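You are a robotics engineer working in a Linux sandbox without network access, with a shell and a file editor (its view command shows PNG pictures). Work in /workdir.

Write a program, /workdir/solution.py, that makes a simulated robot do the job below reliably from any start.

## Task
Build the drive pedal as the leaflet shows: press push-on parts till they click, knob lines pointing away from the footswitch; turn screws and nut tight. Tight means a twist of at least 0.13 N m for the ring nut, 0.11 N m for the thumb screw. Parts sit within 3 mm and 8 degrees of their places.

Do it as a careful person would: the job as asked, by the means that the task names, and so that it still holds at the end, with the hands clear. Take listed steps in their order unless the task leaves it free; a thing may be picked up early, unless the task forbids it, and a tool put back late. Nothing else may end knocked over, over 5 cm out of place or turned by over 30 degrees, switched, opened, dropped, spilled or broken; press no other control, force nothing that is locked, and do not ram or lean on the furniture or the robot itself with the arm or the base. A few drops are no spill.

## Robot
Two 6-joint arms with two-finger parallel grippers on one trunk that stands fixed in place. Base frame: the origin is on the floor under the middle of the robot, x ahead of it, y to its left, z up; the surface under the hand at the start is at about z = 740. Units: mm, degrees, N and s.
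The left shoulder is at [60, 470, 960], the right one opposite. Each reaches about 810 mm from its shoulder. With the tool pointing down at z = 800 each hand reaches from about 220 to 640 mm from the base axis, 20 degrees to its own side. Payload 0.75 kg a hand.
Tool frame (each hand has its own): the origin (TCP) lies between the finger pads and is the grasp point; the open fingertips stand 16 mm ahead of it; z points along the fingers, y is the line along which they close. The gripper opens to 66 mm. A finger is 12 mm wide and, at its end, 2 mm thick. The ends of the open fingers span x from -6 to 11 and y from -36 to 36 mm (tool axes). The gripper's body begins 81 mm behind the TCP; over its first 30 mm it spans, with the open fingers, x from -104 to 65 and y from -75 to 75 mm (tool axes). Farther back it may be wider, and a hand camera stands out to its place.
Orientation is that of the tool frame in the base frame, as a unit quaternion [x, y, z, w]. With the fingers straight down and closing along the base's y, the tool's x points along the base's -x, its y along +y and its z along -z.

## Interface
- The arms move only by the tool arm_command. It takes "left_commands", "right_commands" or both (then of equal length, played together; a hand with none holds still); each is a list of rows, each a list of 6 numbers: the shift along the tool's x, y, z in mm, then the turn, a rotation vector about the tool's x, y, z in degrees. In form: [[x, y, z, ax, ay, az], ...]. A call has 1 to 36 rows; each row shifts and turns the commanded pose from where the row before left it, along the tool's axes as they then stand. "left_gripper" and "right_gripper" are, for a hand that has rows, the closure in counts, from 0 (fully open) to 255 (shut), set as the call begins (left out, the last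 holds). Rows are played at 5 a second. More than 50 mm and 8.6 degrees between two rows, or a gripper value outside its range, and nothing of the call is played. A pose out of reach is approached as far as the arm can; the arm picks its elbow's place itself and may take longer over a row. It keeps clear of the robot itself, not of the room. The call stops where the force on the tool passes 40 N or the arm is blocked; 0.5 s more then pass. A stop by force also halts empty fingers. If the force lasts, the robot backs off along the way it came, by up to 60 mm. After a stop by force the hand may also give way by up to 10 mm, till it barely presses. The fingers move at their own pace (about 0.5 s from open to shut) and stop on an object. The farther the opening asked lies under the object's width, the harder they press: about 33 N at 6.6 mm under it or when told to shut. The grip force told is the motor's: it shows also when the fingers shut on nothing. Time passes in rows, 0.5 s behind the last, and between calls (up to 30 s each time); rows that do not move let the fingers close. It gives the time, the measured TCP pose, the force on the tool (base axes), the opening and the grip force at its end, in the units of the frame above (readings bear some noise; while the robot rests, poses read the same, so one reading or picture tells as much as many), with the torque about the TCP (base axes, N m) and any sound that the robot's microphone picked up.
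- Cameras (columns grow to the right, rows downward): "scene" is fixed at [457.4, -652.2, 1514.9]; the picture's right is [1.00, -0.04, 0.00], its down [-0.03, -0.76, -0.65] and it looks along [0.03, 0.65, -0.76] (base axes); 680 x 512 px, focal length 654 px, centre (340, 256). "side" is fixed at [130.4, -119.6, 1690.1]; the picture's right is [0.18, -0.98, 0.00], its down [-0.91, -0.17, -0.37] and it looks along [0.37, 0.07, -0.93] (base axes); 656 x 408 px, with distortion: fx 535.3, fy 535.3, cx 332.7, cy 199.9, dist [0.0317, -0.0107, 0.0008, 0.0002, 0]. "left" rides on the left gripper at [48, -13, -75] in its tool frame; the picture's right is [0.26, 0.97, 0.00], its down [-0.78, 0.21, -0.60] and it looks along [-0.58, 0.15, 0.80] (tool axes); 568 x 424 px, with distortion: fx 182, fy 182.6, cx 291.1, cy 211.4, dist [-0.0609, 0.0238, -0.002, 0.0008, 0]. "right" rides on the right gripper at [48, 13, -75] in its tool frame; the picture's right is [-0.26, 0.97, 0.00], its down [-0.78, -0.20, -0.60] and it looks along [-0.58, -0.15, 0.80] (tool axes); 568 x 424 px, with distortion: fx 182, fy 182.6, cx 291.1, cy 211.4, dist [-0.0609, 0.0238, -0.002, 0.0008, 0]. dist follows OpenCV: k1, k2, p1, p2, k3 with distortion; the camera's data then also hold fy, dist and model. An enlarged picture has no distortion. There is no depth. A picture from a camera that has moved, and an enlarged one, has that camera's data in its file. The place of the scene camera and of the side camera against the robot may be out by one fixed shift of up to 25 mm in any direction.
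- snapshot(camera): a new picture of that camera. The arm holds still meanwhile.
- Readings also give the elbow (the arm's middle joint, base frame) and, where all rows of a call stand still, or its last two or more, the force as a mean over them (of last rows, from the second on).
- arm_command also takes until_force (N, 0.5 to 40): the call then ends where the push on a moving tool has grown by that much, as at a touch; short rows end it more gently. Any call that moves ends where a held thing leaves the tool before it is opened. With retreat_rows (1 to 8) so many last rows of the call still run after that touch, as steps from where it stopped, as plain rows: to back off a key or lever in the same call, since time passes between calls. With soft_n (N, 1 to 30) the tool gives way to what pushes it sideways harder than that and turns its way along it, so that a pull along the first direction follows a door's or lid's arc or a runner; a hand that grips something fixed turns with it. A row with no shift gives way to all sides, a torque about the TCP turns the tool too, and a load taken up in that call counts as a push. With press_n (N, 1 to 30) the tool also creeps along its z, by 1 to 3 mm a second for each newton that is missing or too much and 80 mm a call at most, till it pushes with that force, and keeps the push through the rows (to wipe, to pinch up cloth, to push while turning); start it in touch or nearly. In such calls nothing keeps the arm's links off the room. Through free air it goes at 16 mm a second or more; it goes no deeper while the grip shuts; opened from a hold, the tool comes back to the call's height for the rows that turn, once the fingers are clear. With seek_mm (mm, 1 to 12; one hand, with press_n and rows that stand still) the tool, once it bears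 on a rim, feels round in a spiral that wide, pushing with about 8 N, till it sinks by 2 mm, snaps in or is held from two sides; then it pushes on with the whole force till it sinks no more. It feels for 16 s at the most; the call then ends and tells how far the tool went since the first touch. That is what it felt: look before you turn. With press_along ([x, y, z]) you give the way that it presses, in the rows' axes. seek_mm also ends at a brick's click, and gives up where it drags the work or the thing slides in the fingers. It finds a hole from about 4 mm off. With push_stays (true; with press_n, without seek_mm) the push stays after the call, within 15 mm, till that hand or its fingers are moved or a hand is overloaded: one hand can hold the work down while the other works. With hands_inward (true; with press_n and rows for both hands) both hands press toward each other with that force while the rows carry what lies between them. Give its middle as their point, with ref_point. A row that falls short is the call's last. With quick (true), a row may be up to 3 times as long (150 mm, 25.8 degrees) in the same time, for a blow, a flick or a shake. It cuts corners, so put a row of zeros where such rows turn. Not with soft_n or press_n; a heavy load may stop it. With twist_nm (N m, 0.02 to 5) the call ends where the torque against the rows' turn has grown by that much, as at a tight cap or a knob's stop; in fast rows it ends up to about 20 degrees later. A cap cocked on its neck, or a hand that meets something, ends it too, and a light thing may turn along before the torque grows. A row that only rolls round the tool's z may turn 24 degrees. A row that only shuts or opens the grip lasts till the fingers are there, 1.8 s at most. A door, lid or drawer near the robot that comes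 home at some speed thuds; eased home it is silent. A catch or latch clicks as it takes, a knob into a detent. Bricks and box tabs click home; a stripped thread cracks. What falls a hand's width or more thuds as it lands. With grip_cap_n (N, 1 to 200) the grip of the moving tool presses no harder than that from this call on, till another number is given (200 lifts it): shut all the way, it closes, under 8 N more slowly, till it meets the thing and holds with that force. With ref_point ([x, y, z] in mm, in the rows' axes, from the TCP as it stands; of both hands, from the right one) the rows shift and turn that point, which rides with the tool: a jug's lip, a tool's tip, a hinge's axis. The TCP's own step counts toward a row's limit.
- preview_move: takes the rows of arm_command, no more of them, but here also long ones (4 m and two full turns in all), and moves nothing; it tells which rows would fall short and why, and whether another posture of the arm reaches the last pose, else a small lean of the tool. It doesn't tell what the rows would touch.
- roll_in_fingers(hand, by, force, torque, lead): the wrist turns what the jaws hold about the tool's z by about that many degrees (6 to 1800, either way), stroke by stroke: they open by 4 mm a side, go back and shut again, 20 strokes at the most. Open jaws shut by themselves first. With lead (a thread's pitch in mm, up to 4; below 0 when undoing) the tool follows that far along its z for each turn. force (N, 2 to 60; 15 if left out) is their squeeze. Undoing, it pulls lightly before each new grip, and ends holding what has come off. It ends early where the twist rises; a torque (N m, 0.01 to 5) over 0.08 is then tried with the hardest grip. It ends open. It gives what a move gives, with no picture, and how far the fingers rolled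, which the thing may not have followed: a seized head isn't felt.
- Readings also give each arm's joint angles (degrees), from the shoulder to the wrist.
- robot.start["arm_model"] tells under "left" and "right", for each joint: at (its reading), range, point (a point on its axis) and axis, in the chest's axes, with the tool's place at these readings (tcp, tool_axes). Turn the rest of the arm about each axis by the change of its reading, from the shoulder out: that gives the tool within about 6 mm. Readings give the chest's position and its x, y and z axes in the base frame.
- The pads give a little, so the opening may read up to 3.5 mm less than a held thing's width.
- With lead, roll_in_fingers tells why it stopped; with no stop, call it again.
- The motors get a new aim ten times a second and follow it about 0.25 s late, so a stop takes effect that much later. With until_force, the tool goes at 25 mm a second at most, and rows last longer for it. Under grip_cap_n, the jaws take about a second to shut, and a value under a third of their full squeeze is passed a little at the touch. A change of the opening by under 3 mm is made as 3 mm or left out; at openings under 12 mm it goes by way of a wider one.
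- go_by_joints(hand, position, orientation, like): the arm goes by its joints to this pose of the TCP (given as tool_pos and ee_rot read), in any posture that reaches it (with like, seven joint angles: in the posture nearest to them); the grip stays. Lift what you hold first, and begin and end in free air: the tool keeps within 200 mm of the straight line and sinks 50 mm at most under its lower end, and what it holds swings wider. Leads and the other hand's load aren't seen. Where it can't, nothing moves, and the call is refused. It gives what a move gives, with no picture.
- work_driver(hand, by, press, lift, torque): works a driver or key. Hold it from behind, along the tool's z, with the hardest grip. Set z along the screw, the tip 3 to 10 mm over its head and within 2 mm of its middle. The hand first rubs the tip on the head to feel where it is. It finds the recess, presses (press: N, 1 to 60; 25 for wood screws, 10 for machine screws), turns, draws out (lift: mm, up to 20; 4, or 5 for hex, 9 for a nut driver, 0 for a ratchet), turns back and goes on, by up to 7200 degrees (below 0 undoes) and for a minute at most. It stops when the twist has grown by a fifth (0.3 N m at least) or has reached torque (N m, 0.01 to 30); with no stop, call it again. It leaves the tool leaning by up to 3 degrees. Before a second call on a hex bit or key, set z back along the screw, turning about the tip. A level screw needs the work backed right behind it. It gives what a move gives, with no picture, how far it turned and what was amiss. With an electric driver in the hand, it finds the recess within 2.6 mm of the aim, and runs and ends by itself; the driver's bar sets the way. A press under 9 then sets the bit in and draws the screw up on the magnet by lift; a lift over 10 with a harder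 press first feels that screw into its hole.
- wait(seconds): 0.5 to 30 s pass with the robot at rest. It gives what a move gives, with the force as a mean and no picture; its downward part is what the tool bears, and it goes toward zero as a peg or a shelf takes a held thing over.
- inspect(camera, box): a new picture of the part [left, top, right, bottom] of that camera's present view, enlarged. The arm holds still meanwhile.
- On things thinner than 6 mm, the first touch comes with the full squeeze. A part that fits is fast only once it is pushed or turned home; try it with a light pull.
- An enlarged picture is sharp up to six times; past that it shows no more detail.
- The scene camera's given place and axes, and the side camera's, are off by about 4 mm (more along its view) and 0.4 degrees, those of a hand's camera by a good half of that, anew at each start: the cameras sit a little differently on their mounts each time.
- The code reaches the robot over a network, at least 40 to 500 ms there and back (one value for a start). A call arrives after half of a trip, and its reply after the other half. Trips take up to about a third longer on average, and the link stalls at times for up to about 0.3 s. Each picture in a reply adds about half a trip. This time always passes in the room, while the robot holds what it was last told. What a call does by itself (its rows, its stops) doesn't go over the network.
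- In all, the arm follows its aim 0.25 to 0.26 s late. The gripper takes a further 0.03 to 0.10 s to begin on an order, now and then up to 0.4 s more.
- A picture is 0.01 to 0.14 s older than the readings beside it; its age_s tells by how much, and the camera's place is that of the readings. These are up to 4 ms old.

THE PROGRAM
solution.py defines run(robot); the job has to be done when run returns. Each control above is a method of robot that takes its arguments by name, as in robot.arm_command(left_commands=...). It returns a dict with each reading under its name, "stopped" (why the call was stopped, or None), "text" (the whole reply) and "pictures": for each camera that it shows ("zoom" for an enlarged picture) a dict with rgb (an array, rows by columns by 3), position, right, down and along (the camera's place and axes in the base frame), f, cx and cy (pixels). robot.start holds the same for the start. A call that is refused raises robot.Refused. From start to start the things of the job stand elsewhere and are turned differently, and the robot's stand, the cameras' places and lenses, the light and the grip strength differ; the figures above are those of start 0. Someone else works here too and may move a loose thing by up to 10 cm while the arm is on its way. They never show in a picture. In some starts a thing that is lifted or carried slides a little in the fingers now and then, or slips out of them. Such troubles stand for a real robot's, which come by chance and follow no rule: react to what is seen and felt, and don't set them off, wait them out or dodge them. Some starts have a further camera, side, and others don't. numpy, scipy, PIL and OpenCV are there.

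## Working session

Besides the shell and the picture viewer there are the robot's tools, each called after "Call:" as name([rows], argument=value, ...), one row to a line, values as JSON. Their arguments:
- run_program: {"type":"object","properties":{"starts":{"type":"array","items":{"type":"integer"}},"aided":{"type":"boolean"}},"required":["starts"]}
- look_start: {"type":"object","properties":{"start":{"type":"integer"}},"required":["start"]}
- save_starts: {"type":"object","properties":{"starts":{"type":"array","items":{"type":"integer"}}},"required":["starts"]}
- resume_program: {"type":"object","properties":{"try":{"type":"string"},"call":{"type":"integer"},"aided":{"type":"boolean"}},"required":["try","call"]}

Start 0 reads:
clock: 0.0
left_tool_pos: [348.0, 65.7, 1006.8]
left_ee_rot: [0.0, 1.0, 0.005, -0.003]
left_wrist_force: [-1.2, -1.3, 1.3]
left_moment: [0.01, 0.0, 0.04]
left_finger_gap: 66.0
left_finger_force: 0.1
left_joint angles: [54.5, 29.4, 0.0, 57.9, 0.0, 93.4, 54.5]
left_elbow: [175.8, 308.0, 1191.9]
right_tool_pos: [317.9, -271.8, 1090.1]
right_ee_rot: [0.0, 1.0, -0.003, -0.003]
right_wrist_force: [0.4, 0.4, -0.1]
right_moment: [0.04, -0.02, 0.0]
right_finger_gap: 66.0
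right_finger_force: 0.1
right_joint angles: [37.5, -5.9, 0.0, 91.1, 0.0, 95.3, 37.4]
right_elbow: [82.0, -453.0, 1264.9]
chest position: [0.1, -0.0, 960.1]
chest axes: [[1.0, -0.0004, 0.0], [0.0004, 1.0, 0.0], [0.0, 0.0, 1.0]]
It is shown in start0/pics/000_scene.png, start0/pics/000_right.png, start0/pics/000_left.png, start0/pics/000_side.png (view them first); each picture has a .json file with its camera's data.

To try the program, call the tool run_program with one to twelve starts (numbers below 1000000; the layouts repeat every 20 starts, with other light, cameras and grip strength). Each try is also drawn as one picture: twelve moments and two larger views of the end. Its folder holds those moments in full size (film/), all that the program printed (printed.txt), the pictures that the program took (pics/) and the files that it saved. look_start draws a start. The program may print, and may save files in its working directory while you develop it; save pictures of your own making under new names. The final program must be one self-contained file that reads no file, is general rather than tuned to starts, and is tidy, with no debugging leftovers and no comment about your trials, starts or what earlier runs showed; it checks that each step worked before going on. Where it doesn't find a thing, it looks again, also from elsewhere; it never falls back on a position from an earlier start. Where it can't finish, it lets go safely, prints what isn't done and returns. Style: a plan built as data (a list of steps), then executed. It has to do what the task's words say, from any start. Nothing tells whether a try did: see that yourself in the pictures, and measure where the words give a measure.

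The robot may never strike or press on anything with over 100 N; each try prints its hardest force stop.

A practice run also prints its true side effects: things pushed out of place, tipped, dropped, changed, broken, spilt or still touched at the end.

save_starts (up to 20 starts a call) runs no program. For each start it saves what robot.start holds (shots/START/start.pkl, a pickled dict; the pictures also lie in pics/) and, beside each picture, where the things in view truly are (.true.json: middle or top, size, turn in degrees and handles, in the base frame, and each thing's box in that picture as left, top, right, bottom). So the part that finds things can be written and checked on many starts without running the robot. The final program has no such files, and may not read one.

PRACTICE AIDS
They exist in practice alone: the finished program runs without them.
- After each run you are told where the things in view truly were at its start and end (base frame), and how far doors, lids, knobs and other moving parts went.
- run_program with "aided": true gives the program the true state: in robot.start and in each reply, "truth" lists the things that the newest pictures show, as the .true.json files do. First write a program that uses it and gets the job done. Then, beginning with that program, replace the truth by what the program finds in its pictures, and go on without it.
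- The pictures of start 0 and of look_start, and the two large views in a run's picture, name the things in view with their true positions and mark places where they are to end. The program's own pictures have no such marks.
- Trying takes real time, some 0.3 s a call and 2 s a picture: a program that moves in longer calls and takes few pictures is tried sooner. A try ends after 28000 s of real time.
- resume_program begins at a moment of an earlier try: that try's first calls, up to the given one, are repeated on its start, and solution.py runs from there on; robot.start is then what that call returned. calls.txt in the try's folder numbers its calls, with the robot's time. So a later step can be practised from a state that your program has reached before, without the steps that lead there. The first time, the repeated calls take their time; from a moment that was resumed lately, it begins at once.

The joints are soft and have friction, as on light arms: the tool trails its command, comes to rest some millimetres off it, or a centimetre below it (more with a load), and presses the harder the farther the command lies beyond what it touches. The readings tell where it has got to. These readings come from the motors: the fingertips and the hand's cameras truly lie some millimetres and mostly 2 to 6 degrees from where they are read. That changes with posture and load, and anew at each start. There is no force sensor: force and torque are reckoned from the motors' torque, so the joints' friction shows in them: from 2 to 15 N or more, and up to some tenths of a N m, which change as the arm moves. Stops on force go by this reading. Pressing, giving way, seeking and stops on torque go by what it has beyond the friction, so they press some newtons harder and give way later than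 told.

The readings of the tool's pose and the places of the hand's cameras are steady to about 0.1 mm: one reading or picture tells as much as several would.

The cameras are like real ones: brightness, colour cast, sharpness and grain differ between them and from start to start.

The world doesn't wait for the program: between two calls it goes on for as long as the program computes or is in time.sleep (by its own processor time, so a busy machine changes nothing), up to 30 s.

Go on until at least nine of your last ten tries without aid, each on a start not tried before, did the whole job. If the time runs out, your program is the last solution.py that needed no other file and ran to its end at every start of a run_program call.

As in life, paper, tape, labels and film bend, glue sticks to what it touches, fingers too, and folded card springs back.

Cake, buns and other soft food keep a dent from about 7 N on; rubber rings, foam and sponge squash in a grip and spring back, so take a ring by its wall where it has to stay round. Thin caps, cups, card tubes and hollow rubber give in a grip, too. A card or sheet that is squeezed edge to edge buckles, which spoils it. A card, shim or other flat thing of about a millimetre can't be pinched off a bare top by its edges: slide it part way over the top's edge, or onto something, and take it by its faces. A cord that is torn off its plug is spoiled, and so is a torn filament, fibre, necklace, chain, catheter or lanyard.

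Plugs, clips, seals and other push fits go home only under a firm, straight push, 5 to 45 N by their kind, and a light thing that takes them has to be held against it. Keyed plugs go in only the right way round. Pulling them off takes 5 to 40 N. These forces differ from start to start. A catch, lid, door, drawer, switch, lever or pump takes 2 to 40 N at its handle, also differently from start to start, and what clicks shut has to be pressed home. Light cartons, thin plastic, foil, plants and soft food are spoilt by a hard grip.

```bash
cd /workdir && ls -laR . | head -50 && cat start0/pics/*.json && nproc && free -g && python3 --version
```

```text
.:
total 16
drwxr-xr-x  4 agent agent 4096 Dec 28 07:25 .
drwxr-xr-x 22 root  root  4096 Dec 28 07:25 ..
drwxr-xr-x  2 agent agent 4096 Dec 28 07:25 pics
drwxr-xr-x  3 agent agent 4096 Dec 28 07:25 start0

./pics:
total 8
drwxr-xr-x 2 agent agent 4096 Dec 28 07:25 .
drwxr-xr-x 4 agent agent 4096 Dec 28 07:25 ..

./start0:
total 12
drwxr-xr-x 3 agent agent 4096 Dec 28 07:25 .
drwxr-xr-x 4 agent agent 4096 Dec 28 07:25 ..
drwxr-xr-x 2 agent agent 4096 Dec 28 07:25 pics

./start0/pics:
total 1532
drwxr-xr-x 2 agent agent   4096 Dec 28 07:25 .
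drwxr-xr-x 3 agent agent   4096 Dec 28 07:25 ..
-rw-r--r-- 1 agent agent    273 Jan  1  1970 000_left.json
-rw-r--r-- 1 agent agent 323523 Jan  1  1970 000_left.png
-rw-r--r-- 1 agent agent    276 Jan  1  1970 000_right.json
-rw-r--r-- 1 agent agent 350912 Jan  1  1970 000_right.png
-rw-r--r-- 1 agent agent    196 Jan  1  1970 000_scene.json
-rw-r--r-- 1 agent agent 509668 Jan  1  1970 000_scene.png
-rw-r--r-- 1 agent agent    275 Jan  1  1970 000_side.json
-rw-r--r-- 1 agent agent 352718 Jan  1  1970 000_side.png
{"position": [300.6, 53.2, 1081.4], "right": [-0.2565, 0.9665, 0.0119], "down": [0.7792, 0.1994, 0.5942], "along": [0.5719, 0.1617, -0.8042], "f": 182.0, "cx": 291.1, "cy": 211.4, "fy": 182.6, "dist": [-0.0609, 0.0238, -0.002, 0.0008, 0], "model": "radial", "age_s": 0.038}{"position": [271.0, -258.3, 1164.6], "right": [0.2549, 0.967, -0.0062], "down": [0.7796, -0.2017, 0.5928], "along": [0.5719, -0.1559, -0.8053], "f": 182.0, "cx": 291.1, "cy": 211.4, "fy": 182.6, "dist": [-0.0609, 0.0238, -0.002, 0.0008, 0], "model": "radial", "age_s": 0.033}{"position": [457.4, -652.2, 1514.9], "right": [0.9991, -0.0418, 0.0], "down": [-0.0319, -0.7623, -0.6465], "along": [0.027, 0.6459, -0.7629], "f": 654.2, "cx": 340.0, "cy": 256.0, "age_s": 0.046}{"position": [130.4, -119.6, 1690.1], "right": [0.1785, -0.9839, 0.0], "down": [-0.9126, -0.1656, -0.3738], "along": [0.3678, 0.0667, -0.9275], "f": 535.3, "cx": 332.7, "cy": 199.9, "fy": 535.3, "dist": [0.0317, -0.0107, 0.0008, 0.0002, 0], "model": "radial", "age_s": 0.045}2
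               total        used        free      shared  buff/cache   available
Mem:               3           0           3           0           0           3
Swap:              0           0           0
Python 3.13.15
```

View /workdir/start0/pics/000_scene.png

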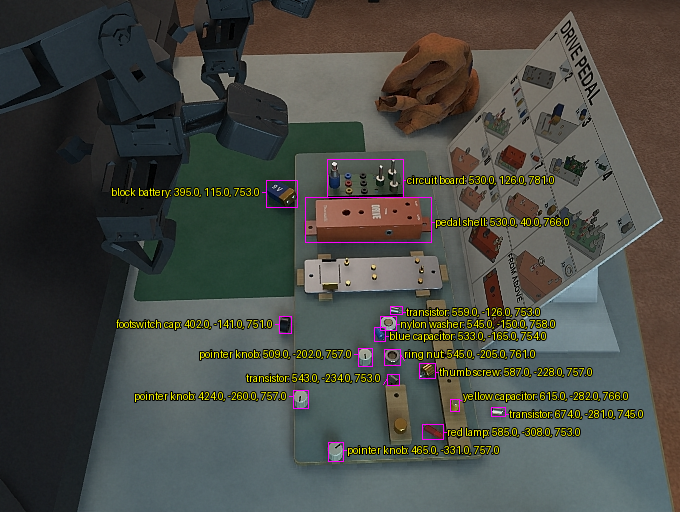

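View /workdir/start0/pics/000_right.png

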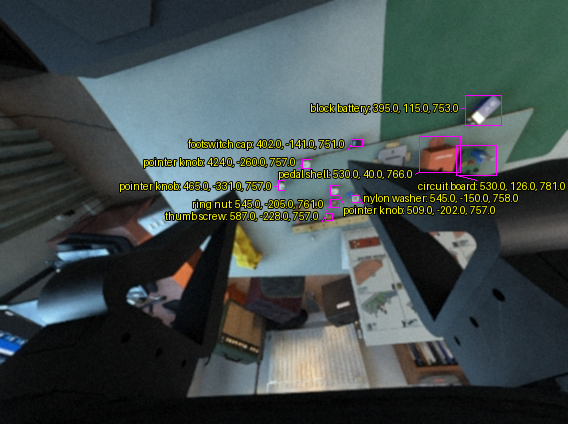

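View /workdir/start0/pics/000_left.png

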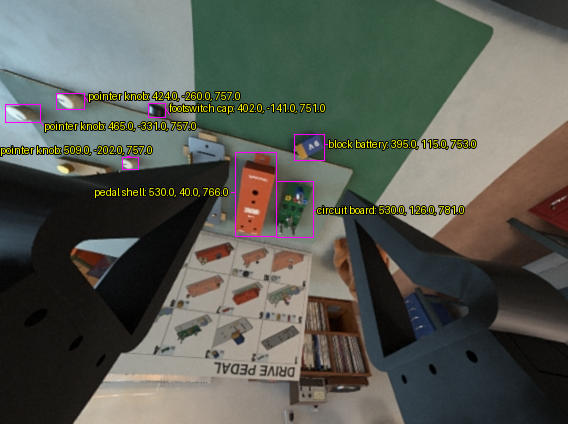

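View /workdir/start0/pics/000_side.png

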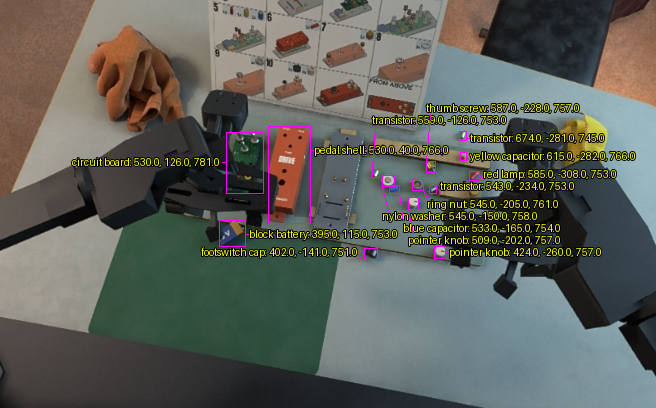

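Call:
save_starts(starts=[0,1,2,3,4,5,6,7,8,9,10,11,12,13,14,15,16,17,18,19])

```text
shots/0: start.pkl, pics/000_scene.true.json, pics/000_right.true.json, pics/000_left.true.json, pics/000_side.true.json
shots/1: start.pkl, pics/000_scene.true.json, pics/000_right.true.json, pics/000_left.true.json, pics/000_side.true.json
shots/2: start.pkl, pics/000_scene.true.json, pics/000_right.true.json, pics/000_left.true.json, pics/000_side.true.json
shots/3: start.pkl, pics/000_scene.true.json, pics/000_right.true.json, pics/000_left.true.json, pics/000_side.true.json
shots/4: start.pkl, pics/000_scene.true.json, pics/000_right.true.json, pics/000_left.true.json, pics/000_side.true.json
shots/5: start.pkl, pics/000_scene.true.json, pics/000_right.true.json, pics/000_left.true.json, pics/000_side.true.json
shots/6: start.pkl, pics/000_scene.true.json, pics/000_right.true.json, pics/000_left.true.json, pics/000_side.true.json
shots/7: start.pkl, pics/000_scene.true.json, pics/000_right.true.json, pics/000_left.true.json, pics/000_side.true.json
shots/8: start.pkl, pics/000_scene.true.json, pics/000_right.true.json, pics/000_left.true.json, pics/000_side.true.json
shots/9: start.pkl, pics/000_scene.true.json, pics/000_right.true.json, pics/000_left.true.json, pics/000_side.true.json
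shots/10: start.pkl, pics/000_scene.true.json, pics/000_right.true.json, pics/000_left.true.json, pics/000_side.true.json
shots/11: start.pkl, pics/000_scene.true.json, pics/000_right.true.json, pics/000_left.true.json, pics/000_side.true.json
shots/12: start.pkl, pics/000_scene.true.json, pics/000_right.true.json, pics/000_left.true.json, pics/000_side.true.json
shots/13: start.pkl, pics/000_scene.true.json, pics/000_right.true.json, pics/000_left.true.json, pics/000_side.true.json
shots/14: start.pkl, pics/000_scene.true.json, pics/000_right.true.json, pics/000_left.true.json, pics/000_side.true.json
shots/15: start.pkl, pics/000_scene.true.json, pics/000_right.true.json, pics/000_left.true.json, pics/000_side.true.json
shots/16: start.pkl, pics/000_scene.true.json, pics/000_right.true.json, pics/000_left.true.json, pics/000_side.true.json
shots/17: start.pkl, pics/000_scene.true.json, pics/000_right.true.json, pics/000_left.true.json, pics/000_side.true.json
shots/18: start.pkl, pics/000_scene.true.json, pics/000_right.true.json, pics/000_left.true.json, pics/000_side.true.json
shots/19: start.pkl, pics/000_scene.true.json, pics/000_right.true.json, pics/000_left.true.json, pics/000_side.true.json
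```

```bash
cd /workdir && ls shots/0 shots/0/pics shots/1/pics && cat shots/0/pics/000_scene.true.json && python3 -c "
import pickle, numpy as np
d=pickle.load(open('shots/0/start.pkl','rb'))
for k,v in d.items():
    if k=='pictures':
        for c,p in v.items():
            print(c,{kk:(vv.shape if hasattr(vv,'shape') else vv) for kk,vv in p.items()})
    else: print(k,repr(v))
"; pip list 2>/dev/null; which gcc g++ cc
```

```text
shots/0:
pics
start.pkl

shots/0/pics:
000_left.json
000_left.png
000_left.true.json
000_right.json
000_right.png
000_right.true.json
000_scene.json
000_scene.png
000_scene.true.json
000_side.json
000_side.png
000_side.true.json

shots/1/pics:
000_left.json
000_left.png
000_left.true.json
000_right.json
000_right.png
000_right.true.json
000_scene.json
000_scene.png
000_scene.true.json
000_side.json
000_side.png
000_side.true.json
{"time_s": 0.0, "things": [{"name": "block battery", "centre": [395.0, 115.0, 753.0], "size": [48.0, 26.0, 17.0], "yaw": -48.0, "tilt": 12, "foot_top_z": [740.0, 767.0], "box": [266, 180, 297, 207]}, {"name": "circuit board", "centre": [530.0, 126.0, 781.0], "size": [50.0, 122.0, 49.0], "yaw": -90.0, "tilt": 0, "foot_top_z": [757.0, 806.0], "box": [327, 159, 403, 197]}, {"name": "pedal shell", "centre": [530.0, 40.0, 766.0], "size": [58.0, 198.0, 34.0], "yaw": -90.0, "tilt": 0, "foot_top_z": [749.0, 783.0], "box": [305, 197, 431, 242]}, {"name": "nylon washer", "centre": [545.0, -150.0, 758.0], "size": [22.0, 21.0, 3.0], "yaw": -90.0, "tilt": 0, "foot_top_z": [757.0, 760.0], "box": [380, 316, 396, 330]}, {"name": "transistor", "centre": [543.0, -234.0, 753.0], "size": [9.0, 9.0, 16.0], "yaw": -134.0, "tilt": 90, "foot_top_z": [748.0, 759.0], "box": [387, 374, 399, 385]}, {"name": "transistor", "centre": [674.0, -281.0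, 745.0], "size": [9.0, 9.0, 16.0], "yaw": -11.0, "tilt": 90, "foot_top_z": [740.0, 749.0], "box": [491, 407, 505, 416]}, {"name": "transistor", "centre": [559.0, -126.0, 753.0], "size": [9.0, 9.0, 16.0], "yaw": 75.0, "tilt": 90, "foot_top_z": [748.0, 759.0], "box": [390, 306, 402, 314]}, {"name": "blue capacitor", "centre": [533.0, -165.0, 754.0], "size": [10.0, 10.0, 20.0], "yaw": -156.0, "tilt": 90, "foot_top_z": [748.0, 760.0], "box": [374, 327, 385, 341]}, {"name": "yellow capacitor", "centre": [615.0, -282.0, 766.0], "size": [10.0, 10.0, 20.0], "yaw": -90.0, "tilt": 0, "foot_top_z": [756.0, 776.0], "box": [450, 399, 459, 411]}, {"name": "red lamp", "centre": [585.0, -308.0, 753.0], "size": [8.0, 8.0, 28.0], "yaw": 54.0, "tilt": 90, "foot_top_z": [748.0, 758.0], "box": [422, 424, 443, 439]}, {"name": "ring nut", "centre": [545.0, -205.0, 761.0], "size": [20.0, 19.0, 8.0], "yaw": -90.0, "tilt": 0, "foot_top_z": [757.0, 765.0], "box": [384, 349, 400, 365]}, {"name": "footswitch cap", "centre": [402.0, -141.0, 751.0], "size": [22.0, 22.0, 11.0], "yaw": 76.0, "tilt": 90, "foot_top_z": [735.0, 766.0], "box": [279, 316, 291, 333]}, {"name": "pointer knob", "centre": [509.0, -202.0, 757.0], "size": [18.0, 18.0, 17.0], "yaw": -177.0, "tilt": 0, "foot_top_z": [749.0, 766.0], "box": [358, 348, 372, 366]}, {"name": "pointer knob", "centre": [424.0, -260.0, 757.0], "size": [18.0, 18.0, 17.0], "yaw": 173.0, "tilt": 0, "foot_top_z": [749.0, 766.0], "box": [293, 390, 308, 408]}, {"name": "pointer knob", "centre": [465.0, -331.0, 757.0], "size": [18.0, 18.0, 17.0], "yaw": -53.0, "tilt": 0, "foot_top_z": [749.0, 766.0], "box": [328, 442, 343, 461]}, {"name": "thumb screw", "centre": [587.0, -228.0, 757.0], "size": [16.0, 16.0, 20.0], "yaw": 124.0, "tilt": 90, "foot_top_z": [747.0, 767.0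], "box": [419, 363, 435, 378]}]}stopped None
text 'clock: 0.0\nleft_tool_pos: [348.0, 65.7, 1006.8]\nleft_ee_rot: [0.0, 1.0, 0.005, -0.003]\nleft_wrist_force: [-1.2, -1.3, 1.3]\nleft_moment: [0.01, 0.0, 0.04]\nleft_finger_gap: 66.0\nleft_finger_force: 0.1\nleft_joint angles: [54.5, 29.4, 0.0, 57.9, 0.0, 93.4, 54.5]\nleft_elbow: [175.8, 308.0, 1191.9]\nright_tool_pos: [317.9, -271.8, 1090.1]\nright_ee_rot: [0.0, 1.0, -0.003, -0.003]\nright_wrist_force: [0.4, 0.4, -0.1]\nright_moment: [0.04, -0.02, 0.0]\nright_finger_gap: 66.0\nright_finger_force: 0.1\nright_joint angles: [37.5, -5.9, 0.0, 91.1, 0.0, 95.3, 37.4]\nright_elbow: [82.0, -453.0, 1264.9]\nchest position: [0.1, -0.0, 960.1]\nchest axes: [[1.0, -0.0004, 0.0], [0.0004, 1.0, 0.0], [0.0, 0.0, 1.0]]'
clock 0.0
left_tool_pos [348.0, 65.7, 1006.8]
left_ee_rot [0.0, 1.0, 0.005, -0.003]
left_wrist_force [-1.2, -1.3, 1.3]
left_moment [0.01, 0.0, 0.04]
left_finger_gap 66.0
left_finger_force 0.1
left_joint angles [54.5, 29.4, 0.0, 57.9, 0.0, 93.4, 54.5]
left_elbow [175.8, 308.0, 1191.9]
right_tool_pos [317.9, -271.8, 1090.1]
right_ee_rot [0.0, 1.0, -0.003, -0.003]
right_wrist_force [0.4, 0.4, -0.1]
right_moment [0.04, -0.02, 0.0]
right_finger_gap 66.0
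right_finger_force 0.1
right_joint angles [37.5, -5.9, 0.0, 91.1, 0.0, 95.3, 37.4]
right_elbow [82.0, -453.0, 1264.9]
chest position [0.1, -0.0, 960.1]
chest axes [[1.0, -0.0004, 0.0], [0.0004, 1.0, 0.0], [0.0, 0.0, 1.0]]
scene {'position': (3,), 'right': (3,), 'down': (3,), 'along': (3,), 'f': 654.2, 'cx': 340.0, 'cy': 256.0, 'age_s': 0.046, 'rgb': (512, 680, 3)}
right {'position': (3,), 'right': (3,), 'down': (3,), 'along': (3,), 'f': 182.0, 'cx': 291.1, 'cy': 211.4, 'fy': 182.6, 'dist': (5,), 'model': 'radial', 'age_s': 0.033, 'rgb': (424, 568, 3)}
left {'position': (3,), 'right': (3,), 'down': (3,), 'along': (3,), 'f': 182.0, 'cx': 291.1, 'cy': 211.4, 'fy': 182.6, 'dist': (5,), 'model': 'radial', 'age_s': 0.038, 'rgb': (424, 568, 3)}
side {'position': (3,), 'right': (3,), 'down': (3,), 'along': (3,), 'f': 535.3, 'cx': 332.7, 'cy': 199.9, 'fy': 535.3, 'dist': (5,), 'model': 'radial', 'age_s': 0.045, 'rgb': (408, 656, 3)}
arm_model {'left': {'at': [54.55, 29.37, 0.0, 57.91, -0.02, 93.42, 54.52], 'range': [[-175.0, 175.0], [-104.0, 70.0], [0.0, 0.0], [2.0, 178.0], [-175.0, 175.0], [-105.0, 126.0], [-175.0, 175.0]], 'point': [[60.0, 470.0, -48.0], [60.0, 470.0, 0.0], [60.0, 470.0, 0.0], [175.4, 307.9, 232.2], [291.3, 145.1, 241.7], [349.2, 63.8, 246.5], [348.6, 64.8, 141.8]], 'axis': [[0.0, 0.0, -1.0], [0.8146, 0.58, 0.0], [0.0, 0.0, 0.0], [0.8146, 0.58, 0.0], [-0.5794, 0.8137, -0.0475], [0.8146, 0.58, 0.0004], [0.0067, -0.0101, 0.9999]], 'slides': [False, False, False, False, False, False, False], 'tcp': [348.0, 65.8, 46.8], 'tool_axes': [[-1.0, -0.0003, 0.0059], [-0.0003, 0.9999, 0.0101], [-0.0059, 0.0101, -0.9999]]}, 'right': {'at': [37.54, -5.93, 0.0, 91.11, -0.01, 95.32, 37.44], 'range': [[-175.0, 175.0], [-104.0, 70.0], [0.0, 0.0], [2.0, 178.0], [-175.0, 175.0], [-105.0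, 126.0], [-175.0, 175.0]], 'point': [[60.0, -470.0, -48.1], [60.0, -470.0, 0.0], [60.0, -470.0, 0.0], [82.4, -452.8, 304.5], [240.4, -331.3, 321.3], [319.4, -270.6, 329.7], [318.7, -271.2, 225.0]], 'axis': [[0.0, 0.0, 1.0], [-0.6094, 0.7929, 0.0], [0.0, 0.0, 0.0], [-0.6094, 0.7929, 0.0], [0.7901, 0.6072, 0.084], [-0.6093, 0.7929, -0.0001], [-0.0068, -0.0054, -1.0]], 'slides': [False, False, False, False, False, False, False], 'tcp': [318.1, -271.7, 130.0], 'tool_axes': [[-1.0, -0.0009, 0.0061], [-0.0009, 1.0, -0.0054], [-0.0061, -0.0054, -1.0]]}}which: no gcc in (/usr/local/sbin:/usr/local/bin:/usr/sbin:/usr/bin:/sbin:/bin)
which: no g++ in (/usr/local/sbin:/usr/local/bin:/usr/sbin:/usr/bin:/sbin:/bin)
which: no cc in (/usr/local/sbin:/usr/local/bin:/usr/sbin:/usr/bin:/sbin:/bin)
```

```bash
cd /workdir && python3 -c "
import numpy, scipy, cv2, PIL
print(numpy.__version__, scipy.__version__, cv2.__version__, PIL.__version__)
import pkgutil
print(sorted(m.name for m in pkgutil.iter_modules() if 'site-packages' in str(m.module_finder)))
"
mkdir -p tools view
cat > tools/montage.py <<'E'
import pickle,numpy as np,cv2,sys
def load(s): return pickle.load(open(f'/workdir/shots/{s}/start.pkl','rb'))
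if __name__=='__main__':
    for g in range(0,20,4):
        ims=[load(s)['pictures']['scene']['rgb'] for s in range(g,g+4)]
        ims=[cv2.resize(i,(850,640),interpolation=cv2.INTER_CUBIC) for i in ims]
        m=np.vstack([np.hstack(ims[:2]),np.hstack(ims[2:])])
        cv2.imwrite(f'/workdir/view/m{g}.png',m[...,::-1])
    for s in range(20):
        d=load(s)
        print(s,[ (c,p['rgb'].shape,round(p['f']),np.round(p['position']).tolist()) for c,p in d['pictures'].items() if c in('scene','side')], d['left_tool_pos'], d['right_tool_pos'], d['chest position'])
E
python3 tools/montage.py
```

```text
2.3.5 1.16.1 4.12.0 12.3.0
['OpenGL', 'PIL', 'absl', 'etils', 'fsspec', 'glfw', 'importlib_resources', 'mujoco', 'numpy', 'scipy', 'typing_extensions', 'zipp']
0 [('scene', (512, 680, 3), 654, [457.0, -652.0, 1515.0]), ('side', (408, 656, 3), 535, [130.0, -120.0, 1690.0])] [348.0, 65.7, 1006.8] [317.9, -271.8, 1090.1] [0.1, -0.0, 960.1]
1 [('scene', (512, 680, 3), 645, [524.0, -716.0, 1381.0]), ('side', (408, 656, 3), 432, [274.0, -24.0, 1728.0])] [344.1, 82.1, 981.2] [395.5, -258.8, 1022.2] [0.1, -0.1, 960.0]
2 [('scene', (512, 680, 3), 668, [1053.0, -24.0, 1441.0]), ('side', (408, 656, 3), 550, [182.0, -97.0, 1682.0])] [350.8, 46.1, 978.8] [346.8, -324.8, 1024.5] [0.1, -0.2, 960.1]
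3 [('scene', (512, 680, 3), 582, [1038.0, 50.0, 1495.0]), ('side', (408, 656, 3), 509, [283.0, 569.0, 1496.0])] [350.7, 46.9, 957.3] [387.7, -357.6, 1020.1] [-0.1, -0.1, 960.2]
4 [('scene', (512, 680, 3), 564, [816.0, -590.0, 1373.0]), ('side', (408, 656, 3), 458, [304.0, 84.0, 1702.0])] [352.4, 33.0, 1013.6] [357.8, -216.5, 1012.7] [-0.1, 0.1, 960.0]
5 [('scene', (512, 680, 3), 622, [1051.0, -135.0, 1435.0]), ('side', (408, 656, 3), 550, [164.0, -823.0, 1117.0])] [342.9, 88.0, 981.7] [348.3, -232.4, 1081.6] [0.1, 0.0, 960.0]
6 [('scene', (512, 680, 3), 645, [199.0, 648.0, 1306.0]), ('side', (408, 656, 3), 550, [162.0, 108.0, 1666.0])] [282.9, 65.3, 1087.0] [378.4, -266.5, 1011.8] [0.1, -0.0, 959.9]
7 [('scene', (512, 680, 3), 690, [118.0, -698.0, 1405.0]), ('side', (408, 656, 3), 454, [880.0, -554.0, 1404.0])] [350.6, 46.9, 958.1] [298.2, -191.8, 1091.2] [0.1, 0.1, 960.1]
8 [('scene', (512, 680, 3), 566, [1049.0, 68.0, 1438.0]), ('side', (408, 656, 3), 513, [247.0, 586.0, 1440.0])] [353.2, 16.9, 978.5] [401.0, -264.4, 1019.7] [-0.1, -0.2, 960.0]
9 [('scene', (512, 680, 3), 685, [160.0, -720.0, 1391.0]), ('side', (408, 656, 3), 445, [820.0, -509.0, 1503.0])] [350.0, 52.0, 958.3] [341.4, -241.6, 990.7] [0.1, -0.1, 960.0]
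10 [('scene', (512, 680, 3), 589, [987.0, -111.0, 1514.0]), ('side', (408, 656, 3), 511, [213.0, -704.0, 1515.0])] [352.4, 26.0, 958.1] [317.1, -273.2, 1068.0] [0.3, -0.0, 959.8]
11 [('scene', (512, 680, 3), 568, [926.0, 148.0, 1551.0]), ('side', (408, 656, 3), 499, [198.0, -58.0, 1734.0])] [344.0, 84.1, 988.1] [384.3, -287.4, 1075.3] [-0.1, -0.1, 960.0]
12 [('scene', (512, 680, 3), 637, [215.0, -726.0, 1324.0]), ('side', (408, 656, 3), 493, [999.0, -233.0, 1466.0])] [339.7, 99.6, 979.4] [352.9, -224.9, 1055.2] [-0.0, -0.0, 959.9]
13 [('scene', (512, 680, 3), 703, [163.0, -726.0, 1329.0]), ('side', (408, 656, 3), 451, [520.0, -26.0, 1728.0])] [350.6, 47.9, 987.9] [369.3, -260.6, 1050.7] [-0.0, -0.0, 960.0]
14 [('scene', (512, 680, 3), 651, [1027.0, -206.0, 1480.0]), ('side', (408, 656, 3), 495, [215.0, -278.0, 1706.0])] [353.2, 28.0, 1010.1] [322.8, -265.3, 1078.3] [0.2, -0.1, 960.0]
15 [('scene', (512, 680, 3), 574, [825.0, -584.0, 1435.0]), ('side', (408, 656, 3), 550, [17.0, -926.0, 1659.0])] [350.6, 43.6, 956.9] [365.5, -341.2, 1053.8] [0.1, -0.0, 959.9]
16 [('scene', (512, 680, 3), 649, [643.0, 562.0, 1341.0]), ('side', (408, 656, 3), 549, [-7.0, -779.0, 1198.0])] [354.1, 2.9, 979.6] [414.7, -333.7, 1020.5] [0.1, -0.0, 960.0]
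17 [('scene', (512, 680, 3), 657, [183.0, -691.0, 1393.0]), ('side', (408, 656, 3), 494, [1049.0, -37.0, 1392.0])] [286.7, 45.5, 1047.1] [336.8, -248.3, 1081.0] [-0.1, -0.2, 960.0]
18 [('scene', (512, 680, 3), 666, [498.0, 587.0, 1388.0]), ('side', (408, 656, 3), 550, [255.0, -862.0, 1139.0])] [348.9, 56.9, 958.3] [406.0, -313.7, 996.7] [-0.0, 0.1, 960.0]
19 [('scene', (512, 680, 3), 556, [711.0, -501.0, 1598.0]), ('side', (408, 656, 3), 479, [122.0, -60.0, 1693.0])] [350.1, 55.2, 1001.9] [345.7, -235.8, 1064.8] [0.1, -0.0, 960.0]
```

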